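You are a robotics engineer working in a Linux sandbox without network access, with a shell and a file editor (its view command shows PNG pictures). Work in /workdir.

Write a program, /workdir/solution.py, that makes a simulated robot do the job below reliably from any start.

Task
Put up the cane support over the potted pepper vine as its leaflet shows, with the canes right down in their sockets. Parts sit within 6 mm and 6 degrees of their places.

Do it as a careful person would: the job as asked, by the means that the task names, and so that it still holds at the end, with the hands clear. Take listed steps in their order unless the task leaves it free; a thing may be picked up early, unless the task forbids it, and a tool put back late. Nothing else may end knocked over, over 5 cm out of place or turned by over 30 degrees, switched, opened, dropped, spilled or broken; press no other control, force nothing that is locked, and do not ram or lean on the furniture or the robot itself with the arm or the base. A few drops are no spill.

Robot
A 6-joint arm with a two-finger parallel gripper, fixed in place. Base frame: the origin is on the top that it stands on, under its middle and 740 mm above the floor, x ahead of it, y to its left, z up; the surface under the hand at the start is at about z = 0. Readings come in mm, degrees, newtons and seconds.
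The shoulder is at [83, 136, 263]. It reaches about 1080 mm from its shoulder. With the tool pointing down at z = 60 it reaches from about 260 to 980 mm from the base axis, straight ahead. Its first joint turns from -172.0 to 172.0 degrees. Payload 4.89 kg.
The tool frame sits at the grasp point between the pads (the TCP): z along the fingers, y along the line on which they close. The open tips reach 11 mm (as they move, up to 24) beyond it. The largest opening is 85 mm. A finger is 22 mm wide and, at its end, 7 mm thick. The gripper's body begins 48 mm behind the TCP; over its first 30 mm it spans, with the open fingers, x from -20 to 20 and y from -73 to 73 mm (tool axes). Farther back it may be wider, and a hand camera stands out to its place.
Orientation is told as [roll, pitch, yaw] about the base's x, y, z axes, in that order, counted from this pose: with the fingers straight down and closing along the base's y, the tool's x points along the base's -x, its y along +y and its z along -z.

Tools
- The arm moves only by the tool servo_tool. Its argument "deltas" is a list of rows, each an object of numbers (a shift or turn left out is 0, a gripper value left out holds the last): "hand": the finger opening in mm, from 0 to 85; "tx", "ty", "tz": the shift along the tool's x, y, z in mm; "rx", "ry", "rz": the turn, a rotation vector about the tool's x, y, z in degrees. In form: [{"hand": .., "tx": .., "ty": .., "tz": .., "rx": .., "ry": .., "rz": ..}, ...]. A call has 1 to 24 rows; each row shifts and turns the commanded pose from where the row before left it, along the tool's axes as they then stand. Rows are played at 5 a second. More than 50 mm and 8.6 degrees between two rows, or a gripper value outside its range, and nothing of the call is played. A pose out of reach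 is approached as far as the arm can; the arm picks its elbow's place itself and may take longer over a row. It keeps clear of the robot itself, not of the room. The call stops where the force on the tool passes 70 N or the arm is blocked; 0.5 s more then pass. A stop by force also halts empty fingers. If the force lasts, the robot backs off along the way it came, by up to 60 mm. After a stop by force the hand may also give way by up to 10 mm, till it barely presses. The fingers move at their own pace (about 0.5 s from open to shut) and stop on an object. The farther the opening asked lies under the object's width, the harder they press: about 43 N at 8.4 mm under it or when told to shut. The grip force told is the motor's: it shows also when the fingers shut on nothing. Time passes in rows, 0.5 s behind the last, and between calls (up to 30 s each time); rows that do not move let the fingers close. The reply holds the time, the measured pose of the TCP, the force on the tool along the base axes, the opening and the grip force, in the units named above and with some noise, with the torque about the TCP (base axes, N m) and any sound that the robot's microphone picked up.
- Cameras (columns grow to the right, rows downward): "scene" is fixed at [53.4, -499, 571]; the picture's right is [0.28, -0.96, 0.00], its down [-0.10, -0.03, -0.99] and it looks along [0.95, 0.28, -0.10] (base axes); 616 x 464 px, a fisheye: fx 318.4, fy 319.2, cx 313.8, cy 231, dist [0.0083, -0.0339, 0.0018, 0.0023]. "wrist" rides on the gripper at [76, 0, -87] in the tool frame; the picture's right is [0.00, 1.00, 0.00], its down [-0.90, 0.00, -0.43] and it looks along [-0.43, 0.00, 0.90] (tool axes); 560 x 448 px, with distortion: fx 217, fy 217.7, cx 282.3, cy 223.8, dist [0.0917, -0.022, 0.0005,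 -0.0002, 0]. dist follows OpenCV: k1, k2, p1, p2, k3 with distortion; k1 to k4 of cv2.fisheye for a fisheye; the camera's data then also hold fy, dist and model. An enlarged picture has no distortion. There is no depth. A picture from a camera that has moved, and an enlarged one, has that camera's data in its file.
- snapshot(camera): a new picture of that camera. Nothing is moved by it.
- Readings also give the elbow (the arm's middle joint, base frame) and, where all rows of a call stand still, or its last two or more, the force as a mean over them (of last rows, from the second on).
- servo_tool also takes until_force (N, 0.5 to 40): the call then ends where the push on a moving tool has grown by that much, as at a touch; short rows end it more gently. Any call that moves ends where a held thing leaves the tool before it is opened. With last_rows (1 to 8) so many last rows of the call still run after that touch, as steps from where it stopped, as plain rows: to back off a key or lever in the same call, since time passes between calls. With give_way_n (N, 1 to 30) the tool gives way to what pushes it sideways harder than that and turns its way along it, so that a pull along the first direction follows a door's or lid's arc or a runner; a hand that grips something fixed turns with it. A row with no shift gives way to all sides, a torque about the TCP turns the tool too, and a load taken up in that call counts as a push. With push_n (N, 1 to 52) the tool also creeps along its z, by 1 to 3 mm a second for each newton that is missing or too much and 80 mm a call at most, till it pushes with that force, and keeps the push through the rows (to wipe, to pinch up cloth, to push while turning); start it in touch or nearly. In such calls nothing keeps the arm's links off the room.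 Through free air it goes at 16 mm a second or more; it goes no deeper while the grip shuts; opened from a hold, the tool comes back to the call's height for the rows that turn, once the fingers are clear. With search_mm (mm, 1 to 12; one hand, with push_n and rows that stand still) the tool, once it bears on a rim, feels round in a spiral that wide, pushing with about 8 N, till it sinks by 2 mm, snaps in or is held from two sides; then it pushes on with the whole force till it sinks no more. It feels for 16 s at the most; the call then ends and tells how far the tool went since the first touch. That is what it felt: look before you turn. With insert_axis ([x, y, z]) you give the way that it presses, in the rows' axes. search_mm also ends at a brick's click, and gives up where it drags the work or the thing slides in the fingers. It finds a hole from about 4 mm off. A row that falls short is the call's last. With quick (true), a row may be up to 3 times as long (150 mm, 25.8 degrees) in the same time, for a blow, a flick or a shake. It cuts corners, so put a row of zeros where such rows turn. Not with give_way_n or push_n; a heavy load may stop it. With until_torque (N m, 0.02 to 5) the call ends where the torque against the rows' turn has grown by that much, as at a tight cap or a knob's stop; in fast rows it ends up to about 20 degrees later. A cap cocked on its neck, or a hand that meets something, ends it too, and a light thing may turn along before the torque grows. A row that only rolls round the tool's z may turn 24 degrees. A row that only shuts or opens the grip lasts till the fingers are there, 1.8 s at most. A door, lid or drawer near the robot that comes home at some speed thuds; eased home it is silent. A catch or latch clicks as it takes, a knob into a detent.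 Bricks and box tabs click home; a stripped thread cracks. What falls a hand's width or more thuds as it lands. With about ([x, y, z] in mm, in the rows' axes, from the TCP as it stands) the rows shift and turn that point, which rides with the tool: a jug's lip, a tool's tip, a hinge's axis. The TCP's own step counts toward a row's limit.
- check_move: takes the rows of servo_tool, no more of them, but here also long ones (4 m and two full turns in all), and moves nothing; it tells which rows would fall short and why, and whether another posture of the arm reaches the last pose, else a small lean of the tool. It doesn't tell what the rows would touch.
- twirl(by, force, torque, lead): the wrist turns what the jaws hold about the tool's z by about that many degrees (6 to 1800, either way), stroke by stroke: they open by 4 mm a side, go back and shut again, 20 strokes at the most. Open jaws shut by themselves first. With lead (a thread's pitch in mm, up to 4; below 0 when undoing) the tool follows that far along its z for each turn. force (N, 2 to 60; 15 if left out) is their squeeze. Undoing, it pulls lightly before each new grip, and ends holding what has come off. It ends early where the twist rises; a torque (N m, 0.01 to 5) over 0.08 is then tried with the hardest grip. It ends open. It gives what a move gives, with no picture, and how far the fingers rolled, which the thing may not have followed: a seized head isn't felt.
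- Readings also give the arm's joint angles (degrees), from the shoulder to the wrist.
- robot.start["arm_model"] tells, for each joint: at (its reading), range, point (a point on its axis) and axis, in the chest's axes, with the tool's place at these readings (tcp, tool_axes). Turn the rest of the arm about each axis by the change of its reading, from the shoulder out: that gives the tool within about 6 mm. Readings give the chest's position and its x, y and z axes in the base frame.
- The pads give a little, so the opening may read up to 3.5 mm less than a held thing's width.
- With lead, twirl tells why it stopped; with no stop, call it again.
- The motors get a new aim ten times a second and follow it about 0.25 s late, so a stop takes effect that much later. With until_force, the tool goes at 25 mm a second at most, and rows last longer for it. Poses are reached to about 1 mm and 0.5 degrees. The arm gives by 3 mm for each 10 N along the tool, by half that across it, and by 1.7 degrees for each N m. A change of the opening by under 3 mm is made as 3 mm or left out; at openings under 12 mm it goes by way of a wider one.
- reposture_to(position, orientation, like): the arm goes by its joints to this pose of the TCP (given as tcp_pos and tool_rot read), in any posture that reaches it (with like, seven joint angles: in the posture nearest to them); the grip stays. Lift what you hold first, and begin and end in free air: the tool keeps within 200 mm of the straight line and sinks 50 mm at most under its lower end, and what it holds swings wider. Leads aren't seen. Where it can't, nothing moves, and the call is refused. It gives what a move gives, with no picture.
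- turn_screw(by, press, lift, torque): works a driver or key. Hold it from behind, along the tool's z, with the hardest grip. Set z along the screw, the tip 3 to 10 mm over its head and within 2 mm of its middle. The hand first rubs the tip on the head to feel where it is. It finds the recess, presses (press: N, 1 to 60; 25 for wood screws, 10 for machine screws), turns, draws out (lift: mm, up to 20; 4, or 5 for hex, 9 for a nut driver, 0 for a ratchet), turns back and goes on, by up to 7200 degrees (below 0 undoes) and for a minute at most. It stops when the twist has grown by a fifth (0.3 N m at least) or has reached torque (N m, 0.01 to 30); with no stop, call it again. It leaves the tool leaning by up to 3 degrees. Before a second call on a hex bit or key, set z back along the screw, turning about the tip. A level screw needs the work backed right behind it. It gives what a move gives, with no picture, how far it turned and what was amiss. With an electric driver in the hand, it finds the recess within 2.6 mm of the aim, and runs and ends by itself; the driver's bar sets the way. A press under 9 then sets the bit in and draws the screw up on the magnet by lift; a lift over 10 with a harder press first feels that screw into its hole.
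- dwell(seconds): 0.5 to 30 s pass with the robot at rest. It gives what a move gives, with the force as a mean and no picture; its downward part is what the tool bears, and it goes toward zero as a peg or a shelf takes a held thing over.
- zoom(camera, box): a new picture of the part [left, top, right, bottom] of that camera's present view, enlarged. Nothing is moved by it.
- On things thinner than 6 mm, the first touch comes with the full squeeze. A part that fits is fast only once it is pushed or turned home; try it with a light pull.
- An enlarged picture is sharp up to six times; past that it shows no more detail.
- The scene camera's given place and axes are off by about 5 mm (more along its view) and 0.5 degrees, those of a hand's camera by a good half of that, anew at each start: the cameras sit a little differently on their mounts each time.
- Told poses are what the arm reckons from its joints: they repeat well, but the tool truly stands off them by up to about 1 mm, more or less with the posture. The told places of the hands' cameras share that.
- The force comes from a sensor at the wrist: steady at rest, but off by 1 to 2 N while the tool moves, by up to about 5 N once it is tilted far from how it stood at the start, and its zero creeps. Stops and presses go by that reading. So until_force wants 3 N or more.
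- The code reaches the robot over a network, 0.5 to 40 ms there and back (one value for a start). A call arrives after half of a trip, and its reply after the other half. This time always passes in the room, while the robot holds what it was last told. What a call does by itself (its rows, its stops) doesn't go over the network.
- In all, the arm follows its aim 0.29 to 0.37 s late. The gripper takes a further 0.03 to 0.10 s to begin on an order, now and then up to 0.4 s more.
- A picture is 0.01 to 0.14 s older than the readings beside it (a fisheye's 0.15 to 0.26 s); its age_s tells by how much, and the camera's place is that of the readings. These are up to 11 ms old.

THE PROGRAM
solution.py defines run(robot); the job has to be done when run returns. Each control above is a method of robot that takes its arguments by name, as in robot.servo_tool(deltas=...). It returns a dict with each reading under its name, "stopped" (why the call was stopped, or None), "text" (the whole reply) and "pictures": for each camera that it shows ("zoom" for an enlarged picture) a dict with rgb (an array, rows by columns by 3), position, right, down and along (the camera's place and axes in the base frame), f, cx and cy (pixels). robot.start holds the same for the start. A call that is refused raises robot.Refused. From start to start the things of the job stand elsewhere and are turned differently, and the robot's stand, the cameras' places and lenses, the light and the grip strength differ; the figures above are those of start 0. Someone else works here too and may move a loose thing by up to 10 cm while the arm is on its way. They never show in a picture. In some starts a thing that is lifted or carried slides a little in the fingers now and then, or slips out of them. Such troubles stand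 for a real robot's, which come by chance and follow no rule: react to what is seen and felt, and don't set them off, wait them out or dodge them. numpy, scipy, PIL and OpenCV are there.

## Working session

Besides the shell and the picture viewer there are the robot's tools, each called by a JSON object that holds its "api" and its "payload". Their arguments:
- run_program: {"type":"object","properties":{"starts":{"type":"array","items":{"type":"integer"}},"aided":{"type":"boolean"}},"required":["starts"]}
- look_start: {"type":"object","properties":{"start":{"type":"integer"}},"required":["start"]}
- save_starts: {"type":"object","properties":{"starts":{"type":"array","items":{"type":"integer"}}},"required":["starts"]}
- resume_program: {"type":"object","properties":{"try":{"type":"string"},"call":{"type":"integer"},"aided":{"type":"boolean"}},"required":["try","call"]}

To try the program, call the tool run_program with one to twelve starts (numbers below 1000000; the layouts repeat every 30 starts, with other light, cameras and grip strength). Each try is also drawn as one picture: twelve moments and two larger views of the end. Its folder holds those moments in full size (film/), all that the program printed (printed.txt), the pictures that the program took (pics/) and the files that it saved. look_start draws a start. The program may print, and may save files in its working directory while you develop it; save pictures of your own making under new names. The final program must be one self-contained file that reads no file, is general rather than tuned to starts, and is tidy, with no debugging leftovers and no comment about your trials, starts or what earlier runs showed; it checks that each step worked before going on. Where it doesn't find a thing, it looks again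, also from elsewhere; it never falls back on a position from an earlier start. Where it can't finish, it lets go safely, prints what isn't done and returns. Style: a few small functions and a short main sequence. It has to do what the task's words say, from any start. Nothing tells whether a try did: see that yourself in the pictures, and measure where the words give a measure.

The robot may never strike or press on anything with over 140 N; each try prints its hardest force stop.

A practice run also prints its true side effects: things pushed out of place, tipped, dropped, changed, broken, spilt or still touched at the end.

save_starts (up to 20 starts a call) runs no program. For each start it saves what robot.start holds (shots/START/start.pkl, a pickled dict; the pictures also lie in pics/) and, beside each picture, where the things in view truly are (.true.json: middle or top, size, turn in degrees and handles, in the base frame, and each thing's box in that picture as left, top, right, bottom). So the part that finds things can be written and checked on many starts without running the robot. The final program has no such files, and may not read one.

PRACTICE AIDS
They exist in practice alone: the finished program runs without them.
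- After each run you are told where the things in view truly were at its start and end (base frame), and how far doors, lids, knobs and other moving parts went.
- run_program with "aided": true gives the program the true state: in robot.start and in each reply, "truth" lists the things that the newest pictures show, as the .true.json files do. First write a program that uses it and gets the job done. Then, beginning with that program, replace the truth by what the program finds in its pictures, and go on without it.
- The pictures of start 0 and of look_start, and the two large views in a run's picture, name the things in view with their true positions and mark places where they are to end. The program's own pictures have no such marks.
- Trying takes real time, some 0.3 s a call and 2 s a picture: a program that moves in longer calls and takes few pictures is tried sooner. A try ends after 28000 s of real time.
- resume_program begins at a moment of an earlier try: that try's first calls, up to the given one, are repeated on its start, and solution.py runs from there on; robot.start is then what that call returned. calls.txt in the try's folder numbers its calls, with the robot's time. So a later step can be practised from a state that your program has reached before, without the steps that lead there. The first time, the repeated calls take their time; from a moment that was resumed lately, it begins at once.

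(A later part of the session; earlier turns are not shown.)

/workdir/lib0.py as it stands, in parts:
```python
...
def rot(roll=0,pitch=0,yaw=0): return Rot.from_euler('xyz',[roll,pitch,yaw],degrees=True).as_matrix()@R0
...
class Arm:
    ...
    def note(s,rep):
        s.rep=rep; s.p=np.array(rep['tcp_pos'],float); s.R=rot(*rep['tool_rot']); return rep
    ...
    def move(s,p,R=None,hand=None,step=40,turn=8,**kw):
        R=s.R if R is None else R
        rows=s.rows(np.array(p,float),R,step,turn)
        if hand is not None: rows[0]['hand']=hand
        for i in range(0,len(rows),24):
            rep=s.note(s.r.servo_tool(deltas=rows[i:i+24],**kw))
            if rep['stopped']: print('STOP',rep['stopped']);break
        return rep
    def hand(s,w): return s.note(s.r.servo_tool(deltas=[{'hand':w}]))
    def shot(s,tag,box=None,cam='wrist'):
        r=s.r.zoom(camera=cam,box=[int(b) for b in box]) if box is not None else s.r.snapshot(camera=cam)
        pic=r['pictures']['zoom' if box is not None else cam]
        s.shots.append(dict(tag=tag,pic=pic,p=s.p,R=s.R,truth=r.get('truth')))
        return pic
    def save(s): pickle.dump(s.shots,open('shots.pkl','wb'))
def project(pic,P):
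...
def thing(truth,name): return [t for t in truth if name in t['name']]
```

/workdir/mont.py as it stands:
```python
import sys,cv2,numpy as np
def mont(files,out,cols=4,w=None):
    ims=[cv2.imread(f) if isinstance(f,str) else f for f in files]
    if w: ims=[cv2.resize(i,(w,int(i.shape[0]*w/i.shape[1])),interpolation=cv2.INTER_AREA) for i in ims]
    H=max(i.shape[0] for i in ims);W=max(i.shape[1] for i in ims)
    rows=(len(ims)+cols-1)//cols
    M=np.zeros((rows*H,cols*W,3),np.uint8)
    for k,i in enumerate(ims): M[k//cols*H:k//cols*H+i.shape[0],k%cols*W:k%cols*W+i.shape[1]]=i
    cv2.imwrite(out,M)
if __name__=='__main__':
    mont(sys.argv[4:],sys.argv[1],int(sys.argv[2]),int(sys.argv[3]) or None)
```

```bash
cd /workdir; grep -v -E '^(t:|tcp_pos|tool_rot|ft_force|wrist_t|width|grip_f|joint|elbow|chest)' runs/006_start27/printed.txt | cut -c1-200 | head -60; cat > sh.py <<'E'
import sys,pickle,re,cv2
from mont import mont
import glob
run=glob.glob(f'runs/{sys.argv[1]}*')[0]
S=pickle.load(open(run+'/shots.pkl','rb'))
ims=[]
for s in S:
    if re.search(sys.argv[2],s['tag']):
        im=s['pic']['rgb'][...,::-1].copy();cv2.putText(im,s['tag'],(5,20),0,.7,(0,255,255),2);ims.append(im)
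mont(ims,'pics/m1.png',int(sys.argv[3]),int(sys.argv[4]) if len(sys.argv)>4 else None)
E
python3 sh.py 006 'abovez0|grip0|held0|hover|in0|out1|in2|endz' 4 480
```

```text
above [754.9, -171.8, 279.7] [-0.1, -0.1, 0.0] F [0.0, -0.3, 0.7] [0.04, 0.0, -0.01] 40.7 0.2 None
at [755.2, -170.6, 220.4] [0.2, 0.3, 0.0] F [-0.1, 0.6, 0.1] [-0.08, -0.02, 0.0] 40.7 0.1 None
shut [755.2, -170.6, 220.4] [0.2, 0.3, 0.0] F [0.0, 0.4, -0.1] [-0.11, 0.01, -0.01] 8.9 41.0 None
lift [754.2, -171.0, 279.7] [-0.1, -0.1, 0.0] F [0.0, 0.6, -0.4] [-0.07, 0.01, -0.02] 8.9 40.8 None
lift [755.4, -171.6, 399.6] [-0.1, -0.1, 0.0] F [-0.2, 0.1, 0.2] [-0.02, -0.02, -0.01] 8.9 40.9 None
hover [476.6, -245.0, 303.8] [0.0, 12.2, 85.4] F [0.2, 0.6, 0.5] [-0.07, 0.02, -0.02] 8.9 41.2 None
  depth -4.9 [-0.1  0.1 -0.6] [ 0.    0.   -0.01] None
  depth -0.1 [ 0.3 -0.1 -0.4] [-0.02 -0.04  0.  ] None
  depth 4.5 [ 0.3  0.4 -0.9] [-0.17  0.2  -0.01] None
  depth 9.8 [-0.3  0.  -0.3] [-0.19  0.09 -0.01] None
  depth 14.7 [-0.1  0.4 -0.7] [-0.09  0.1  -0.01] None
  depth 19.7 [ 0.1  0.4 -0.9] [-0.07  0.04 -0.01] None
  depth 24.8 [-0.   0.7 -1.1] [-0.08 -0.02  0.  ] None
  depth 29.5 [ 0.6 -0.1 -1. ] [-0.14  0.01  0.  ] None
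  depth 34.7 [-0.4  0.1 -0.4] [-0.14  0.13  0.01] None
  depth 39.8 [-0.4 -0.2  0. ] [-0.08  0.06  0.01] None
  depth 44.3 [-0.6  1.  -1.1] [-0.07  0.03  0.01] None
  depth 49.5 [-0.7 -0.2 -0.3] [-0.07  0.07  0.01] None
  depth 54.0 [ 0.2  0.3 -1.2] [-0.16  0.01  0.01] None
  depth 54.5 [-0.6  0.4 -1.8] [-0.15  0.01 -0.  ] stopped in row 2: the force on the tool changed by as much as was asked; the commanded pose now lies on the row's line, as far along as the tool got
stopped in row 2: the force on the tool changed by as much as was asked; the commanded pose now lies on the row's line, as far along as the tool got
open [475.9, -258.7, 240.5] [0.2, 11.9, 85.4] F [0.2, 0.4, 0.4] [-0.05, 0.04, 0.0] 15.5 0.0 None
out [476.7, -243.1, 308.5] [0.1, 12.0, 85.4] F [0.2, 0.4, 0.0] [-0.06, 0.02, -0.02] 15.5 0.0 None
[{'name': 'pepper vine pot', 'centre': [475.0, -241.0, 84.0], 'size': [184.0, 181.0, 167.0], 'yaw': 176.0, 'tilt': 0, 'foot_top_z': [0.0, 167.0]}, {'name': 'bamboo cane', 'centre': [472.0, -278.0, 142
above [762.0, -234.9, 279.5] [0.3, 0.0, 0.3] F [0.4, -0.3, 0.4] [0.05, 0.06, 0.0] 40.3 0.0 None
at [762.0, -235.3, 220.3] [-0.4, 0.0, -0.2] F [0.0, 0.3, 0.5] [-0.03, 0.0, -0.01] 40.3 0.0 None
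shut [762.0, -235.3, 220.3] [-0.1, 0.4, -0.2] F [0.0, 0.0, 1.0] [0.03, -0.02, -0.01] 8.9 40.9 None
lift [761.8, -235.2, 279.5] [0.2, -0.1, 0.3] F [0.0, -0.4, -0.1] [0.07, 0.0, -0.01] 8.9 41.1 None
lift [762.2, -234.3, 400.3] [-0.1, -0.4, -0.2] F [0.2, -0.2, -0.4] [0.03, 0.03, -0.01] 8.9 41.2 None
hover [479.6, -240.8, 303.6] [0.2, 12.0, -154.6] F [0.0, 0.4, -0.1] [-0.06, 0.01, 0.01] 8.9 41.0 None
  depth -4.6 [-0.9 -0.1  0.3] [-0.03  0.13 -0.02] None
  depth 0.4 [-0.4 -0.2  0.1] [-0.04  0.04 -0.01] None
  depth 5.5 [-0.3 -0.6 -0.4] [ 0.23  0.15 -0.01] None
  depth 10.2 [-0.5 -0.8  0.1] [ 0.02  0.04 -0.01] None
  depth 15.2 [-0.5 -0.8 -0.1] [ 0.18  0.16 -0.  ] None
  depth 20.2 [ 0.1 -0.8  0.2] [-0.02 -0.01 -0.02] None
  depth 25.2 [ 0.  -0.5 -0.6] [ 0.19  0.1  -0.02] None
  depth 30.6 [-0.6 -0.4 -0.2] [ 0.16  0.02 -0.01] None
  depth 35.6 [-0.5 -0.9 -0.4] [ 0.2   0.13 -0.02] None
  depth 40.2 [-0.2 -0.6  0.2] [ 0.11  0.06 -0.01] None
  depth 45.4 [-0.5 -0.9 -0.1] [0.11 0.1  0.  ] None
  depth 50.4 [-0.5 -0.9 -0.1] [ 0.12  0.06 -0.01] None
  depth 54.5 [-0.7 -1.3 -3.3] [ 0.12  0.01 -0.01] None
  depth 54.5 [-0.6 -1.1 -1.2] [0.04 0.04 0.01] stopped in row 2: the force on the tool changed by as much as was asked; the commanded pose now lies on the row's line, as far along as the tool got
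stopped in row 2: the force on the tool changed by as much as was asked; the commanded pose now lies on the row's line, as far along as the tool got
open [492.0, -235.0, 240.6] [0.0, 11.9, -154.6] F [-0.6, 0.0, 0.0] [0.0, -0.1, -0.01] 15.5 0.1 None
out [478.4, -241.8, 309.0] [0.1, 12.0, -154.6] F [-0.5, -0.1, -0.2] [-0.01, -0.07, -0.02] 15.5 0.1 None
[{'name': 'pepper vine pot', 'centre': [475.0, -241.0, 84.0], 'size': [184.0, 181.0, 167.0], 'yaw': 176.0, 'tilt': 0, 'foot_top_z': [0.0, 167.0]}, {'name': 'bamboo cane', 'centre': [472.0, -278.0, 142
above [768.3, -300.6, 279.8] [-0.2, -0.2, -0.1] F [0.0, -0.3, 0.3] [0.03, 0.0, 0.0] 40.3 0.0 None
at [768.0, -300.1, 219.9] [0.1, 0.2, 0.4] F [0.0, -0.4, 0.0] [0.07, 0.0, 0.01] 40.3 0.0 None
shut [768.1, -300.1, 220.0] [0.1, 0.2, 0.4] F [0.1, -0.2, 0.8] [0.03, 0.03, 0.0] 8.9 41.0 None
lift [768.5, -300.4, 280.0] [0.1, 0.2, -0.1] F [-0.1, -0.1, -0.4] [0.02, -0.01, 0.0] 8.9 40.8 None
lift [766.8, -300.2, 399.7] [-0.2, -0.2, -0.1] F [0.1, 0.0, -0.4] [-0.01, 0.01, 0.0] 8.9 40.7 None
hover [474.4, -240.8, 303.2] [0.2, 11.9, -34.5] F [0.6, -0.6, 0.2] [0.09, 0.08, 0.0] 8.9 40.9 None
  depth -4.5 [-1.1 -0.1 -0.5] [ 0.    0.15 -0.03] None
  depth -0.8 [-0.5 -0.1 -2.2] [-0.01  0.09 -0.02] None
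  depth -0.8 [-0.7  0.  -1.5] [ 0.02  0.02 -0.02] stopped in row 2: the force on the tool changed by as much as was asked; the commanded pose now lies on the row's line, as far along as the tool got
stopped in row 2: the force on the tool changed by as much as was asked; the commanded pose now lies on the row's line, as far along as the tool got
open [473.2, -239.6, 294.5] [0.2, 11.9, -34.5] F [0.7, -0.3, 0.5] [0.04, 0.09, 0.03] 16.3 0.0 None
out [484.9, -248.0, 362.9] [0.2, 11.8, -34.5] F [1.1, -0.2, 0.0] [0.02, 0.15, 0.01] 16.3 0.0 None
```

View /workdir/pics/m1.png

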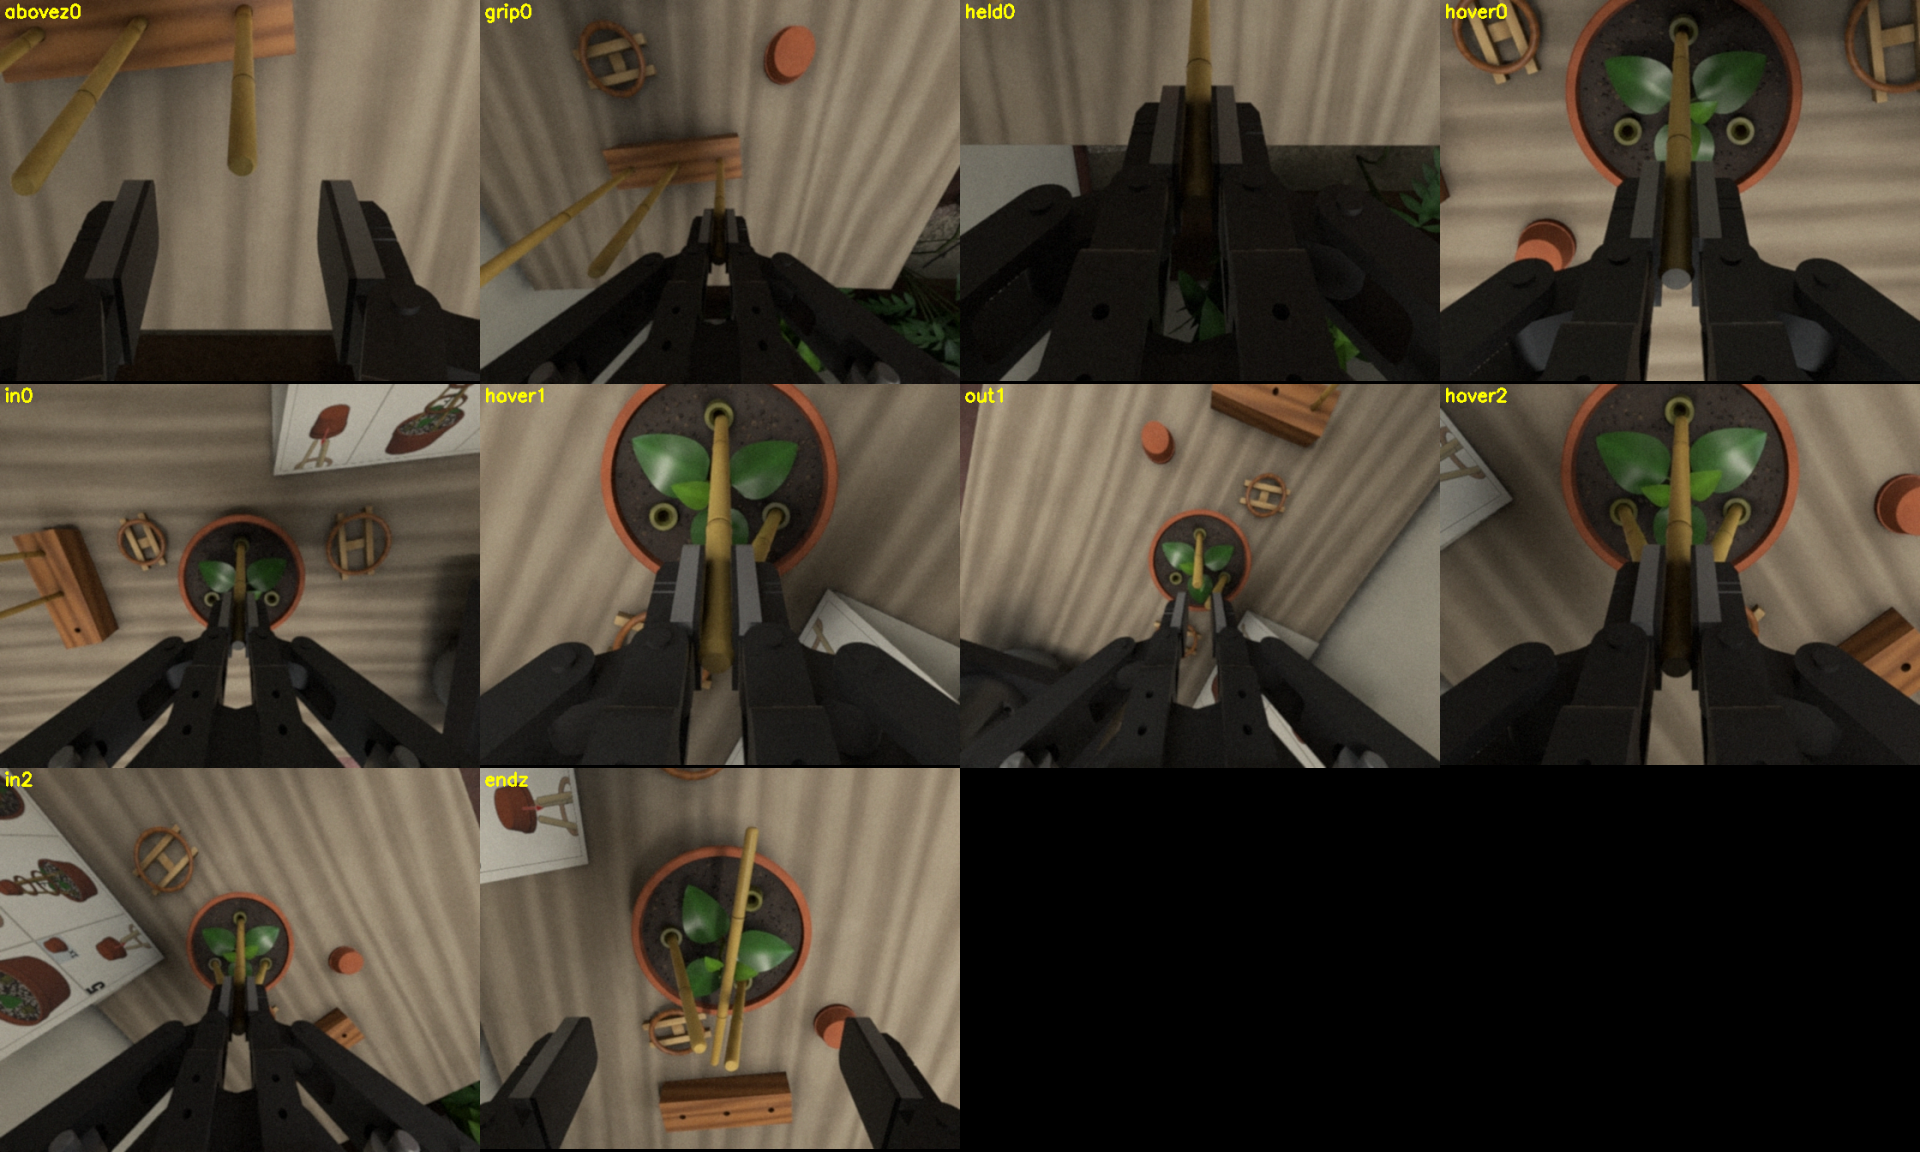

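```bash
cd /workdir; cat lib0.py > solution.py; cat >> solution.py <<'E'
def run(robot):
    a=Arm(robot)
    sc=robot.start['pictures']['scene']
    h=sc['along'].copy();h[2]=0;h/=np.linalg.norm(h)
    p=sc['position']+h*560;p[2]=500
    y0=np.degrees(np.arctan2(h[1],h[0]))
    a.move([a.p[0],a.p[1],500])
    for yaw,w in ((0,7),(-90,7),(-180,7),(-180,85),(-90,85),(0,25)):
        a.move(p,rot(0,0,y0+yaw),hand=w);a.note(robot.dwell(seconds=1))
        u,v=project(sc,p+[0,0,70])
        a.shot(f'g{yaw}_{w}',[u-65,v-65,u+65,v+65],'scene')
        if w==7:
            u,v=project(sc,p+[0,0,130])
            a.shot(f'big{yaw}_{w}',[u-150,v-150,u+150,v+150],'scene')
        print(a.rep['joint angles'],a.rep['width'])
    a.save()
E
```

```text
(no output)
```

{"api": "run_program", "payload": {"starts": [0], "aided": true}}

```text
start 0: the program ran to its end; ended at 28 s after 22 calls; force stops 0; side effects: none; picture: runs/007_start0/film.png
truly, at the start (base frame, mm): pepper vine pot middle [468.0, -354.0, 84.0], turned -180.0 degrees; bamboo cane middle [741.0, -224.0, 120.0], turned -171.0 degrees; bamboo cane middle [751.0, -288.0, 120.0], turned -171.0 degrees; bamboo cane middle [762.0, -352.0, 120.0], turned -171.0 degrees; large rattan hoop middle [288.0, -385.0, 16.0], turned -151.0 degrees; small rattan hoop middle [643.0, -416.0, 16.0], turned 174.0 degrees; clay cane cap middle [572.0, -207.0, 17.0], turned -38.0 degrees
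truly, at the end (base frame, mm): pepper vine pot middle [468.0, -354.0, 84.0], turned -180.0 degrees; bamboo cane middle [741.0, -224.0, 120.0], turned -171.0 degrees; bamboo cane middle [751.0, -288.0, 120.0], turned -171.0 degrees; bamboo cane middle [762.0, -352.0, 120.0], turned -171.0 degrees; large rattan hoop middle [288.0, -385.0, 16.0], turned -151.0 degrees; small rattan hoop middle [643.0, -416.0, 16.0], turned 174.0 degrees; clay cane cap middle [572.0, -207.0, 17.0], turned -38.0 degrees
[-45.0, 18.3, 0.0, 60.6, 78.8, 90.0, -61.3] 7.7
[-45.0, 18.2, 0.0, 60.8, 78.9, 89.9, 28.6] 7.7
[-44.9, 18.3, 0.0, 60.7, 78.8, 90.2, 118.9] 7.7
[-44.9, 18.3, 0.0, 60.5, 78.7, 90.2, 118.9] 85.0
[-45.0, 18.1, 0.0, 60.9, 79.1, 90.1, 28.7] 85.0
[-45.1, 18.1, 0.0, 60.8, 79.0, 89.8, -61.4] 24.8
```

```bash
cd /workdir; cat > gv.py <<'E'
from lib0 import *
from mont import mont
import glob
S=pickle.load(open(glob.glob('runs/007*/shots.pkl')[0],'rb'))
ims=[]
for s in S:
    pic=s['pic'];p=s['p'];R=s['R']
    ax=0 if abs(R[:,0]@pic['right'])>.7 else 1
    big='big' in s['tag']
    k=1.5 if big else 3
    u=(np.arange(660)-330)/k;v=(np.arange(660)-570)/k
    U,V=np.meshgrid(u,v);P=p+U[...,None]*R[:,ax]+V[...,None]*R[:,2]
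    uv=project(pic,P).astype(np.float32)
    im=cv2.remap(pic['rgb'][...,::-1].copy(),uv[...,0],uv[...,1],cv2.INTER_LINEAR)
    im=(255*(im/255.)**.55).astype(np.uint8)
    st=50 if big else 20
    for g in range(-400,401,st):
        cv2.line(im,(int(330+g*k),0),(int(330+g*k),660),(0,255,255) if g else (0,0,255),1);cv2.line(im,(0,int(570+g*k)),(660,int(570+g*k)),(0,255,255) if g else (0,0,255),1)
    cv2.putText(im,s['tag']+' '+'xy'[ax]+f' grid{st}',(5,20),0,.7,(255,0,0),2)
    ims.append(im)
mont([ims[i] for i in (0,2,6,1,3,5)],'pics/m1.png',3)
E
python3 gv.py
```

```text
(no output)
```

View /workdir/pics/m1.png

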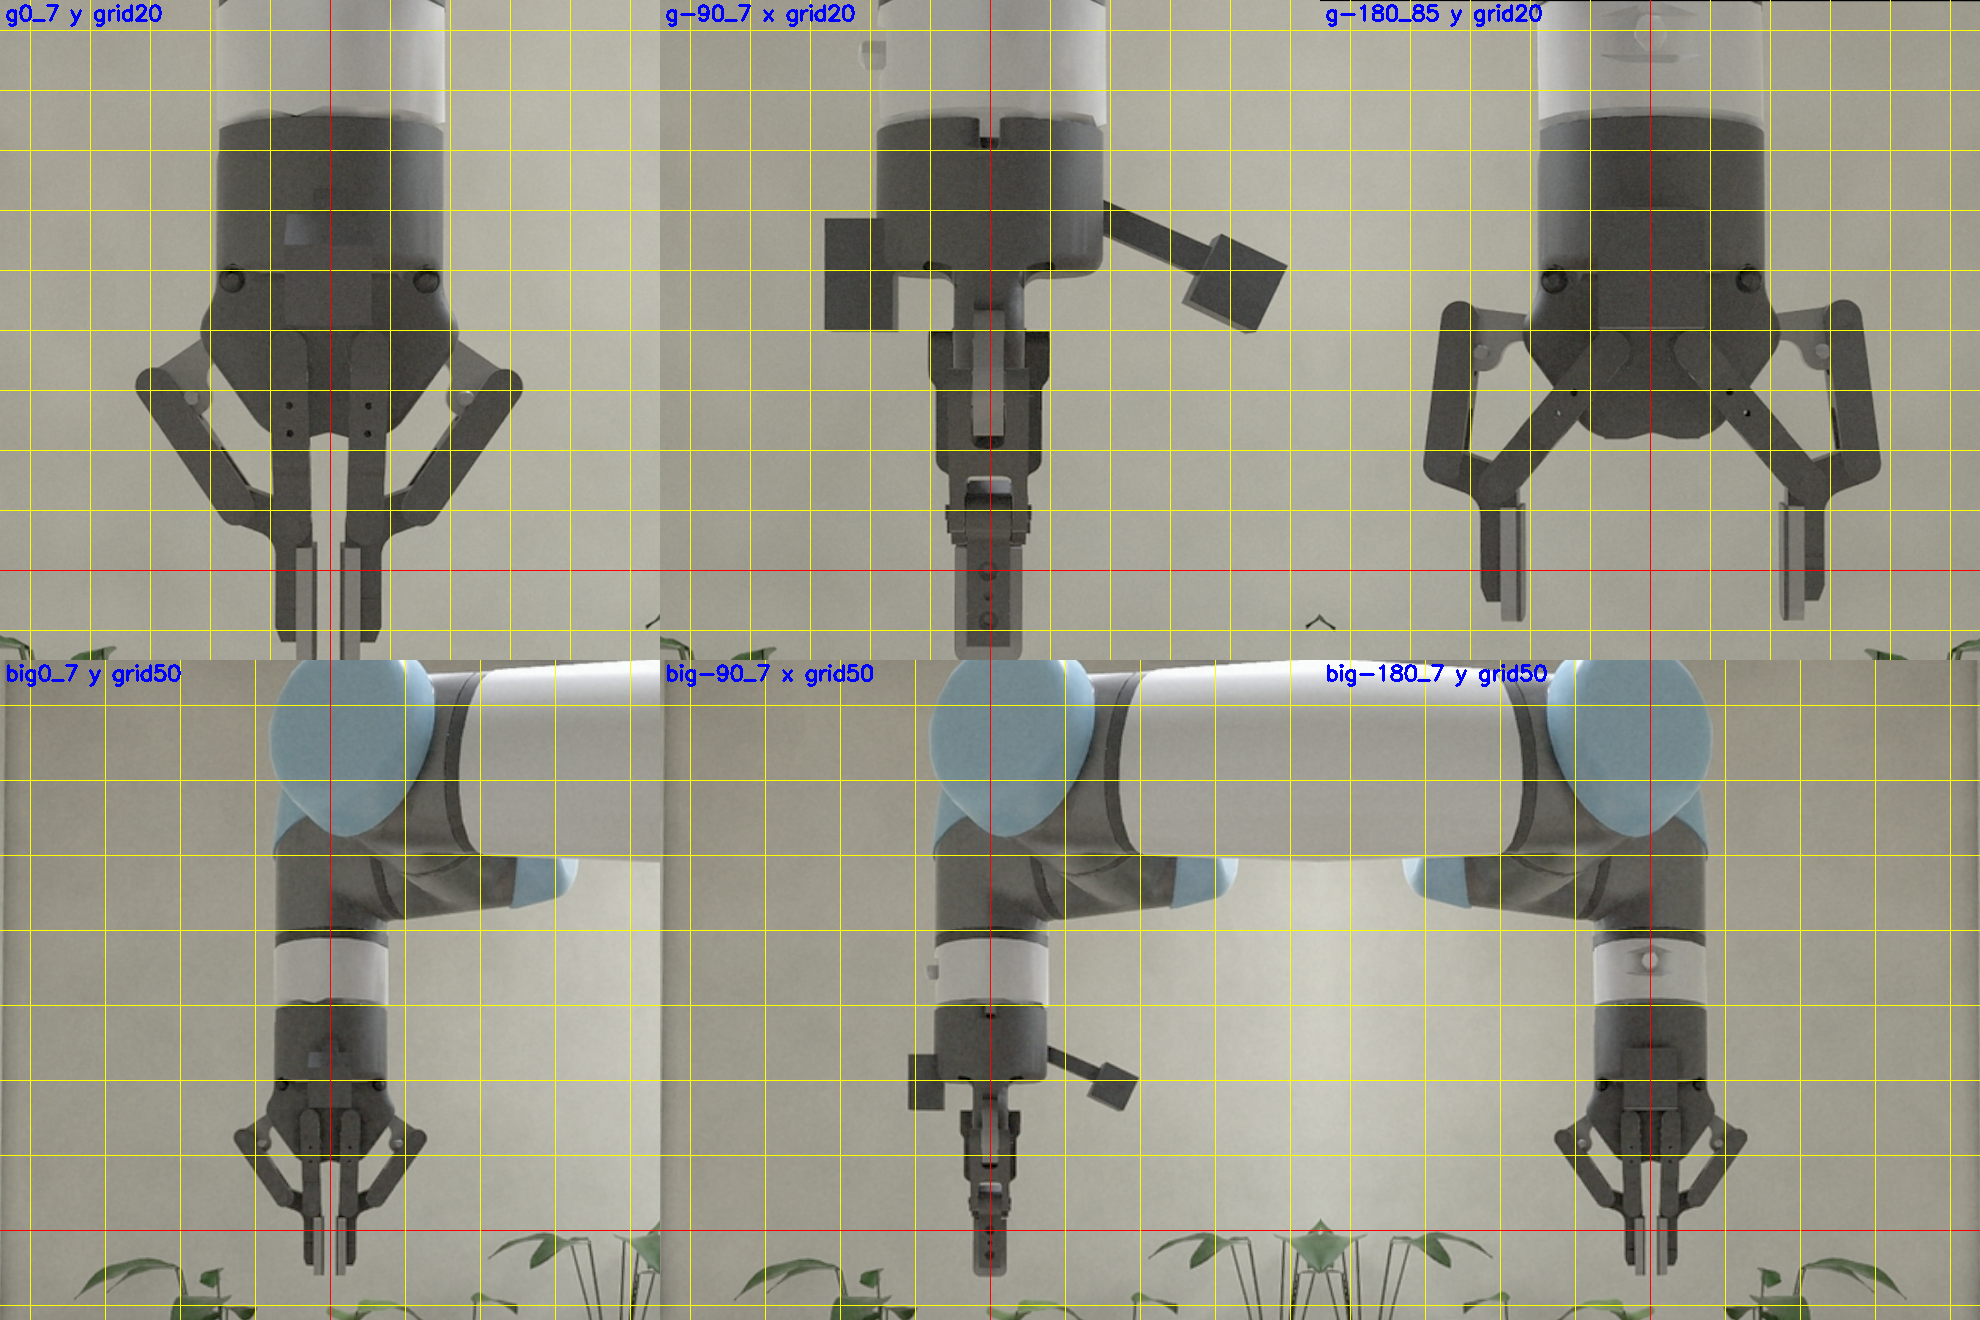

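```bash
cd /workdir; cat > lean.py <<'E'
from lib0 import *
from scipy.spatial import cKDTree
def bar(a,b,ry,rx,n=12):
    a,b=np.array(a,float),np.array(b,float);P=[]
    for t in np.linspace(0,1,n):
        for an in np.arange(8)*np.pi/4:
            for x in np.linspace(-rx,rx,4):
                c=a+(b-a)*t;P.append([x,c[0]+ry*np.cos(an),c[1]+ry*np.sin(an)])
    return np.array(P)
def box(x,y,z,d=4):
    return np.stack(np.meshgrid(*[np.linspace(a,b,int((b-a)/d)+2) for a,b in(x,y,z)]),-1).reshape(-1,3)
def gripper(w):
    h=w/2-3.5
    F=np.vstack([box((-11,11),(3.5+h,10.5+h),(-14,24)),box((-7.5,7.5),(10+h,17.5+h),(-16,18)),bar((13+h,-21),(13,-79),6,18),bar((13+h,-20),(32+h,-26),6,7.5),bar((32+h,-26),(59+h/3,-67-h/2),6,7.5),bar((59+h/3,-67-h/2),(32,-85),6,6)])
    G=np.vstack([F,F*[1,-1,1],box((-55,-30),(-16,16),(-123,-85)),box((64,99),(-14,14),(-117,-85)),box((-12,12),(-30,30),(-104,-55))])
    t=np.arange(36)*np.pi/18
    return np.vstack([G]+[np.c_[37.5*np.cos(t),37.5*np.sin(t),np.full(36,z)] for z in range(-240,-103,8)])
def canes():
    P=[]
    for a in (60,-60,180):
        z=np.arange(84,256,1.5);r=49.7-(z-83.8)*.2126
        P.append(np.c_[r*np.cos(np.radians(a)),r*np.sin(np.radians(a)),z])
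    return cKDTree(np.vstack(P))
K=canes()
for name,Rh,zh in(('large',47.5,130),('small',34.5,191)):
    print(name)
    for b in (0,10,15,20,25,30):
        row=[]
        for a in (-50,-40,-30,-20,-10,0,10,20,30,40,50):
            best=(-99,0)
            for phi in (-30,-20,-10,0,10,20,30):
                # pinch at +x; tool y radial
                R=Rot.from_euler('z',phi,degrees=True).as_matrix()@Rot.from_euler('y',b,degrees=True).as_matrix()@rot(0,0,-90)@Rot.from_euler('y',a,degrees=True).as_matrix()
                c=np.array([Rh*np.cos(np.radians(phi)),Rh*np.sin(np.radians(phi)),zh])
                G=(gripper(7)-[0,0,17])@R.T+c
                G2=(gripper(14)-[0,0,17])@R.T+c
                m=min([K.query(G+[0,0,dz])[0].min() for dz in range(0,130,10)]+[K.query(G2)[0].min()])-4.5
                best=max(best,(m,phi))
            row.append(f'{best[0]:5.1f}/{best[1]:3d}')
        print('b',b,' '.join(row))
E
time python3 lean.py
```

```text
large
b 0  -2.2/-30  -3.6/-30  -3.8/-30  -4.1/-30  -4.0/ 10  -2.5/  0  -4.0/-10  -4.1/ 30  -3.8/ 30  -3.6/ 30  -2.2/ 30
b 10   2.4/-30   2.1/-30  -0.8/-30  -3.7/-30  -3.9/-30  -0.5/  0  -3.9/ 30  -3.7/ 30  -0.8/ 30   2.1/ 30   2.4/ 30
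b 15   3.8/-20   3.4/-20   2.1/-30   1.3/-30   1.0/-30  -0.2/  0   1.0/ 30   1.3/ 30   2.1/ 30   3.4/ 20   3.8/ 20
b 20   6.6/-20   7.8/-20   8.0/-20   6.3/-20   6.3/-20   4.9/  0   6.3/ 20   6.3/ 20   8.0/ 20   7.8/ 20   6.6/ 20
b 25   9.6/-20   8.7/-20   8.7/-10  10.4/-10  11.7/-10  12.2/  0  11.7/ 10  10.4/ 10   8.7/ 10   8.7/ 20   9.6/ 20
b 30  10.0/-20  10.4/-10  13.2/-10  14.7/-10  15.0/-10  19.3/  0  15.0/ 10  14.7/ 10  13.2/ 10  10.4/ 10  10.0/ 20
small
b 0  -2.7/-10  -3.6/-30  -3.9/ 20  -3.8/  0  -3.8/-20  -1.9/  0  -3.8/ 20  -3.8/  0  -3.9/-20  -3.6/ 30  -2.7/ 10
b 10  -0.1/-20  -2.9/-30  -3.5/-30  -3.9/  0  -3.6/-30  -0.5/  0  -3.6/ 30  -3.9/  0  -3.5/ 30  -2.9/ 30  -0.1/ 20
b 15   1.3/-10  -1.9/-20  -2.9/-20  -3.5/-30  -3.0/-30  -0.4/  0  -3.0/ 30  -3.5/ 30  -2.9/ 20  -1.9/ 20   1.3/ 10
b 20   3.3/-10  -0.1/-10  -0.6/-20  -0.3/-20   0.8/-20  -0.2/  0   0.8/ 20  -0.3/ 20  -0.6/ 20  -0.1/ 10   3.3/ 10
b 25   5.4/-10   3.6/-10   3.1/-10   3.4/-10   3.9/-10   3.7/  0   3.9/ 10   3.4/ 10   3.1/ 10   3.6/ 10   5.4/ 10
b 30   6.2/-10   5.0/-10   5.3/  0   5.4/  0   6.0/  0   8.1/  0   6.0/  0   5.4/  0   5.3/  0   5.0/ 10   6.2/ 10
real	1m9.234s
user	1m9.358s
sys	0m0.052s
```

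```bash
cd /workdir; cat lib0.py > solution.py; cat >> solution.py <<'E'
def run(robot):
    a=Arm(robot)
    T=robot.start['truth']
    pot=np.array([476.3,-241.9,83.8]);pyaw=175.6
    def st(tag): print(tag,a.rep['tcp_pos'],a.rep['tool_rot'],'F',a.rep['ft_force'],a.rep['wrist_torque'],a.rep['width'],a.rep['grip_force'],a.rep['stopped'])
    def settle(): a.note(robot.dwell(seconds=0.5))
    for k,c in enumerate(thing(T,'bamboo')):
        c=np.array(c['centre'])+[1,-1,0]
        az=(pyaw+90+120*k+180)%360-180   # socket direction
        yaw=(az+180+220)%360-220
        Rg=rot(0,0,0)
        a.move([a.p[0],a.p[1],360],a.R)
        a.move([c[0],c[1],360],rot(0,0,a.rep['tool_rot'][2]/2))
        a.move([c[0],c[1],280],Rg,hand=40)
        a.move([c[0],c[1],225],Rg);st('at');settle();st('settled');settle();st('settled');a.move([c[0],c[1],225],Rg);st('at');settle();st('settled')
        a.hand(0);st('shut')
        Rh=a.R.T@np.array([0,0,-1.]);tip=a.R.T@(np.array([c[0],c[1],5])-a.p);print(Rh,tip)
        a.move([c[0],c[1],280],Rg,step=20);st('lift')
        a.move([c[0],c[1],400],Rg)
        t=np.radians(12);e=np.array([np.cos(np.radians(az)),np.sin(np.radians(az)),0])
        n=-e*np.sin(t)+np.array([0,0,np.cos(t)]);m=pot+49.7*e
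        Ri=Rot.from_rotvec(np.cross([0,0,1],-e)*t).as_matrix()@rot(0,0,yaw)
        q=m+n*(220+20)
        a.move([(q[0]+c[0])/2,(q[1]+c[1])/2,420],rot(0,0,yaw/2))
        a.move(m+n*(220+110),Ri)
        off=Ri[:,1]*(3.5 if k==1 else 0)
        a.move(m+n*(220+6)+off,Ri);settle();a.move(m+n*(220+6)+off,Ri);settle();st('hover')
        pic=a.shot(f'hoverfull{k}');u,v=project(pic,m)
        a.shot(f'hover{k}',[u-46,v-30,u+46,v+44])
        a.note(robot.servo_tool(deltas=[{'tz':3}]*24,until_force=8));print('  depth',round(float(220-(a.p-m)@n),1),(a.R.T@a.rep['ft_force']).round(1),a.rep['stopped'])
        if 220-(a.p-m)@n<45:
            a.note(robot.servo_tool(deltas=[{}]*4,push_n=10,search_mm=5));print(a.rep['text']);print('  depth',round(float(220-(a.p-m)@n),1))
            if 220-(a.p-m)@n<50:
                a.note(robot.servo_tool(deltas=[{'tz':3}]*24,until_force=8));print('  depth',round(float(220-(a.p-m)@n),1),(a.R.T@a.rep['ft_force']).round(1),a.rep['stopped'])
        a.shot(f'in{k}')
        a.hand(16);st('open')
        a.move(a.p+n*70);st('out');a.shot(f'out{k}')
        print([(x['centre'],x['tilt'],x['yaw'],x['foot_top_z']) for x in a.shots[-1]['truth'] if 'bamboo' in x['name'] or 'pot' in x['name']])
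    a.move([a.p[0],a.p[1],380],a.R)
    a.move([pot[0]-60,pot[1],330],rot(),hand=85);settle();a.shot('end');a.shot('endz',[180,100,380,340])
    a.save()
E
```

```text
(no output)
```

{"api": "run_program", "payload": {"starts": [27], "aided": true}}

```text
start 27: the program ran to its end; ended at 109 s after 79 calls; force stops 0; side effects: none; picture: runs/008_start27/film.png
truly, at the start (base frame, mm): pepper vine pot middle [475.0, -241.0, 84.0], turned 176.0 degrees; bamboo cane middle [755.0, -171.0, 120.0], turned -174.0 degrees; bamboo cane middle [762.0, -235.0, 120.0], turned -174.0 degrees; bamboo cane middle [768.0, -300.0, 120.0], turned -174.0 degrees; large rattan hoop middle [276.0, -270.0, 16.0], turned -173.0 degrees; small rattan hoop middle [639.0, -304.0, 16.0], turned -167.0 degrees; clay cane cap middle [630.0, -83.0, 17.0], turned -21.0 degrees; large hoop rest middle [276.0, -270.0, 6.0], turned -173.0 degrees; small hoop rest middle [639.0, -304.0, 6.0], turned -167.0 degrees; pepper vine support leaflet middle [200.0, -487.0, 133.0], turned 180.0 degrees; cane holder middle [762.0, -235.0, 23.0], turned -174.0 degrees
truly, at the end (base frame, mm): pepper vine pot middle [475.0, -241.0, 84.0], turned 176.0 degrees; bamboo cane middle [472.0, -278.0, 142.0], turned -88.0 degrees; bamboo cane middle [481.0, -233.0, 152.0], turned 111.0 degrees; bamboo cane middle [444.0, -220.0, 142.0], turned 152.0 degrees; large rattan hoop middle [276.0, -270.0, 16.0], turned -173.0 degrees; small rattan hoop middle [639.0, -304.0, 16.0], turned -167.0 degrees; clay cane cap middle [630.0, -83.0, 17.0], turned -21.0 degrees; large hoop rest middle [276.0, -270.0, 6.0], turned -173.0 degrees; small hoop rest middle [639.0, -304.0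, 6.0], turned -167.0 degrees; pepper vine support leaflet middle [200.0, -487.0, 133.0], turned 180.0 degrees

ft_force: [-1.3, 0.8, 6.9]
mean force: [-2.16, -0.31, 7.28]
wrist_torque: [0.31, -0.06, 0.06]
width: 8.9
grip_force: 40.6
joint angles: [-52.9, -2.3, 0.0, 115.9, 115.7, 77.9, 101.5]
elbow: [54.9, 17.9, 687.9]
joints allow a turn about the tool's z of: [70.0, -270.0]
the tool went since the first touch: [-2.3, -4.9, -1.4]
chest position: [-0.0, -0.1, 262.9]
chest axes: [[1.0, 0.0, 0.0001], [0.0, 1.0, -0.0001], [-0.0001, 0.0001, 1.0]]
  depth -0.4
  depth -0.4 [-0.2 -0.5 -1.1] stopped in row 3: the force on the tool changed by as much as was asked; the commanded pose now lies on the row's line, as far along as the tool got
open [479.5, -248.6, 298.5] [-0.1, 11.7, -154.6] F [0.2, 0.1, -0.1] [0.0, 0.04, -0.01] 15.5 0.1 None
out [466.0, -254.1, 366.6] [0.2, 11.9, -154.1] F [-0.5, -0.2, -0.4] [0.05, -0.09, -0.02] 15.5 0.2 None
[([475.0, -241.0, 84.0], 0, 176.0, [0.0, 167.0]), ([472.0, -278.0, 142.0], 13, -88.0, [29.0, 256.0]), ([481.0, -232.0, 152.0], 102, 111.0, [123.0, 182.0]), ([768.0, -300.0, 120.0], 0, -174.0, [5.0, 235.0])]
at [768.3, -301.1, 224.6] [0.0, 0.2, 0.1] F [-0.4, 0.0, 0.2] [-0.02, -0.07, -0.01] 40.3 0.1 None
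settled [768.3, -300.9, 224.7] [0.0, 0.1, 0.1] F [-0.1, 0.1, 0.2] [-0.02, -0.03, -0.01] 40.3 0.0 None
settled [768.3, -300.9, 224.7] [0.0, 0.1, 0.1] F [-0.2, 0.2, 0.2] [-0.04, -0.04, -0.01] 40.3 0.0 None
at [769.5, -300.9, 224.5] [0.0, 0.2, 0.1] F [0.1, -0.2, 0.3] [0.04, 0.01, 0.0] 40.3 0.1 None
settled [769.3, -301.1, 224.6] [0.0, 0.1, 0.1] F [0.3, -0.2, 0.0] [0.02, 0.03, -0.01] 40.3 0.0 None
shut [769.3, -301.2, 224.7] [0.4, -0.2, 0.1] F [-0.1, -0.2, 0.7] [0.02, 0.0, 0.0] 8.9 40.5 None
[ 0.00349065 -0.00698122  0.99996954] [  1.06654477  -1.33324783 219.69366157]
lift [769.1, -300.6, 279.8] [-0.3, -0.2, -0.4] F [-0.1, 0.0, -0.2] [0.03, -0.02, -0.03] 8.9 40.5 None
hover [474.0, -239.9, 304.8] [0.2, 12.0, -34.2] F [0.5, -0.1, 0.1] [0.02, 0.06, 0.02] 8.9 40.7 None
  depth 55.9 [-1.2  0.4 -1.5] stopped in row 24: the force on the tool changed by as much as was asked; the commanded pose now lies on the row's line, as far along as the tool got
open [463.3, -233.0, 244.3] [-0.2, 12.0, -34.7] F [0.8, -0.3, 0.1] [0.04, 0.1, 0.02] 15.5 0.0 None
out [474.9, -241.9, 312.9] [-0.2, 12.0, -34.7] F [0.5, -0.5, -0.3] [0.07, 0.08, -0.01] 15.5 0.0 None
[([475.0, -241.0, 84.0], 0, 176.0, [0.0, 167.0]), ([472.0, -278.0, 142.0], 13, -88.0, [29.0, 256.0]), ([481.0, -233.0, 152.0], 102, 111.0, [123.0, 182.0]), ([444.0, -220.0, 142.0], 12, 152.0, [29.0, 256.0])]
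```

```bash
cd /workdir; cat runs/008*/printed.txt | cut -c1-300 | head -70; tail -4 runs/008*/calls.txt; python3 sh.py 008 'hover[012]|endz' 4 480
```

```text
at [755.9, -172.1, 226.0] [0.0, 0.0, 0.0] F [-0.2, 0.0, 0.0] [-0.01, -0.03, 0.01] 40.7 0.2 None
settled [755.8, -172.1, 226.1] [-0.1, 0.0, 0.0] F [-0.1, -0.2, 0.0] [0.02, -0.03, 0.01] 40.7 0.1 None
settled [755.8, -172.1, 226.1] [-0.1, 0.0, 0.0] F [-0.1, -0.3, 0.0] [0.04, -0.02, 0.0] 40.7 0.1 None
at [756.1, -172.0, 225.1] [-0.1, 0.0, 0.0] F [0.4, -0.1, 0.0] [0.01, 0.06, 0.0] 40.7 0.0 None
settled [756.1, -172.0, 225.1] [-0.1, 0.0, 0.0] F [0.1, 0.0, 0.1] [-0.01, 0.02, 0.0] 40.7 0.1 None
shut [756.1, -172.0, 225.2] [0.0, 0.0, 0.0] F [0.1, 0.2, 0.3] [0.01, 0.02, 0.01] 8.9 40.6 None
[0. 0. 1.] [1.000e-01 0.000e+00 2.202e+02]
lift [755.7, -171.9, 279.4] [-0.1, 0.0, 0.0] F [0.1, -0.2, -0.4] [0.02, 0.0, -0.01] 8.9 40.7 None
hover [476.3, -244.5, 305.1] [-0.2, 12.0, 85.3] F [0.2, 0.3, 0.4] [-0.02, 0.02, -0.01] 8.9 40.9 None
  depth 55.4 [-0.7  0.5 -1.8] stopped in row 23: the force on the tool changed by as much as was asked; the commanded pose now lies on the row's line, as far along as the tool got
open [475.2, -257.6, 244.9] [0.0, 12.0, 85.3] F [0.2, 0.6, 0.6] [-0.05, 0.03, 0.0] 15.5 0.1 None
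out [476.2, -242.6, 313.8] [-0.1, 12.1, 85.3] F [-0.3, 0.1, 0.4] [0.0, -0.04, -0.01] 15.5 0.0 None
[([475.0, -241.0, 84.0], 0, 176.0, [0.0, 167.0]), ([472.0, -278.0, 142.0], 13, -88.0, [29.0, 256.0]), ([762.0, -235.0, 120.0], 0, -174.0, [5.0, 235.0]), ([768.0, -300.0, 120.0], 0, -174.0, [5.0, 235.0])]
at [762.9, -236.4, 224.8] [-0.2, 0.2, 0.1] F [-0.2, -0.1, -0.2] [0.01, -0.03, 0.01] 40.3 0.2 None
settled [763.0, -236.1, 224.9] [-0.2, 0.1, 0.1] F [0.0, 0.3, 0.3] [-0.03, 0.0, 0.01] 40.3 0.1 None
settled [763.0, -236.1, 224.9] [-0.2, 0.1, 0.1] F [0.2, -0.2, -0.1] [0.04, 0.02, 0.01] 40.3 0.1 None
at [763.0, -236.1, 224.9] [-0.2, 0.1, 0.1] F [0.3, 0.3, 0.0] [-0.04, 0.03, 0.01] 40.3 0.0 None
settled [763.0, -236.1, 224.9] [-0.2, 0.1, 0.1] F [0.1, 0.2, -0.1] [-0.01, 0.02, 0.0] 40.3 0.1 None
shut [762.9, -236.3, 224.9] [0.2, -0.2, 0.1] F [0.2, 0.5, 0.2] [-0.06, 0.02, -0.01] 8.9 40.8 None
[ 0.00349065 -0.00349063  0.99998782] [  0.66707141  -0.46776761 219.89871807]
lift [763.4, -235.1, 280.9] [-0.2, 0.2, -0.4] F [0.2, -0.1, 0.1] [0.0, 0.04, -0.01] 8.9 41.5 None
hover [480.2, -243.7, 305.2] [0.2, 12.0, -154.6] F [-0.6, 0.0, -0.4] [0.01, -0.1, 0.0] 8.9 40.8 None
  depth -0.9 [-1.3 -0.1 -1.1] stopped in row 5: the force on the tool changed by as much as was asked; the commanded pose now lies on the row's line, as far along as the tool got
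t: 71.7
tcp_pos: [479.4, -248.7, 298.5]
tool_rot: [-0.2, 12.3, -154.2]
ft_force: [-1.3, 0.8, 6.9]
mean force: [-2.16, -0.31, 7.28]
wrist_torque: [0.31, -0.06, 0.06]
width: 8.9
grip_force: 40.6
joint angles: [-52.9, -2.3, 0.0, 115.9, 115.7, 77.9, 101.5]
elbow: [54.9, 17.9, 687.9]
joints allow a turn about the tool's z of: [70.0, -270.0]
the tool went since the first touch: [-2.3, -4.9, -1.4]
chest position: [-0.0, -0.1, 262.9]
chest axes: [[1.0, 0.0, 0.0001], [0.0, 1.0, -0.0001], [-0.0001, 0.0001, 1.0]]
  depth -0.4
  depth -0.4 [-0.2 -0.5 -1.1] stopped in row 3: the force on the tool changed by as much as was asked; the commanded pose now lies on the row's line, as far along as the tool got
open [479.5, -248.6, 298.5] [-0.1, 11.7, -154.6] F [0.2, 0.1, -0.1] [0.0, 0.04, -0.01] 15.5 0.1 None
out [466.0, -254.1, 366.6] [0.2, 11.9, -154.1] F [-0.5, -0.2, -0.4] [0.05, -0.09, -0.02] 15.5 0.2 None
[([475.0, -241.0, 84.0], 0, 176.0, [0.0, 167.0]), ([472.0, -278.0, 142.0], 13, -88.0, [29.0, 256.0]), ([481.0, -232.0, 152.0], 102, 111.0, [123.0, 182.0]), ([768.0, -300.0, 120.0], 0, -174.0, [5.0, 235.0])]
at [768.3, -301.1, 224.6] [0.0, 0.2, 0.1] F [-0.4, 0.0, 0.2] [-0.02, -0.07, -0.01] 40.3 0.1 None
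settled [768.3, -300.9, 224.7] [0.0, 0.1, 0.1] F [-0.1, 0.1, 0.2] [-0.02, -0.03, -0.01] 40.3 0.0 None
settled [768.3, -300.9, 224.7] [0.0, 0.1, 0.1] F [-0.2, 0.2, 0.2] [-0.04, -0.04, -0.01] 40.3 0.0 None
at [769.5, -300.9, 224.5] [0.0, 0.2, 0.1] F [0.1, -0.2, 0.3] [0.04, 0.01, 0.0] 40.3 0.1 None
settled [769.3, -301.1, 224.6] [0.0, 0.1, 0.1] F [0.3, -0.2, 0.0] [0.02, 0.03, -0.01] 40.3 0.0 None
shut [769.3, -301.2, 224.7] [0.4, -0.2, 0.1] F [-0.1, -0.2, 0.7] [0.02, 0.0, 0.0] 8.9 40.5 None
[ 0.00349065 -0.00698122  0.99996954] [  1.06654477  -1.33324783 219.69366157]
lift [769.1, -300.6, 279.8] [-0.3, -0.2, -0.4] F [-0.1, 0.0, -0.2] [0.03, -0.02, -0.03] 8.9 40.5 None
hover [474.0, -239.9, 304.8] [0.2, 12.0, -34.2] F [0.5, -0.1, 0.1] [0.02, 0.06, 0.02] 8.9 40.7 None
  depth 55.9 [-1.2  0.4 -1.5] stopped in row 24: the force on the tool changed by as much as was asked; the commanded pose now lies on the row's line, as far along as the tool got
open [463.3, -233.0, 244.3] [-0.2, 12.0, -34.7] F [0.8, -0.3, 0.1] [0.04, 0.1, 0.02] 15.5 0.0 None
out [474.9, -241.9, 312.9] [-0.2, 12.0, -34.7] F [0.5, -0.5, -0.3] [0.07, 0.08, -0.01] 15.5 0.0 None
[([475.0, -241.0, 84.0], 0, 176.0, [0.0, 167.0]), ([472.0, -278.0, 142.0], 13, -88.0, [29.0, 256.0]), ([481.0, -233.0, 152.0], 102, 111.0, [123.0, 182.0]), ([444.0, -220.0, 142.0], 12, 152.0, [29.0, 256.0])]
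76 108.0 s servo_tool
77 109.0 s dwell
78 109.1 s snapshot
79 109.1 s zoom
```

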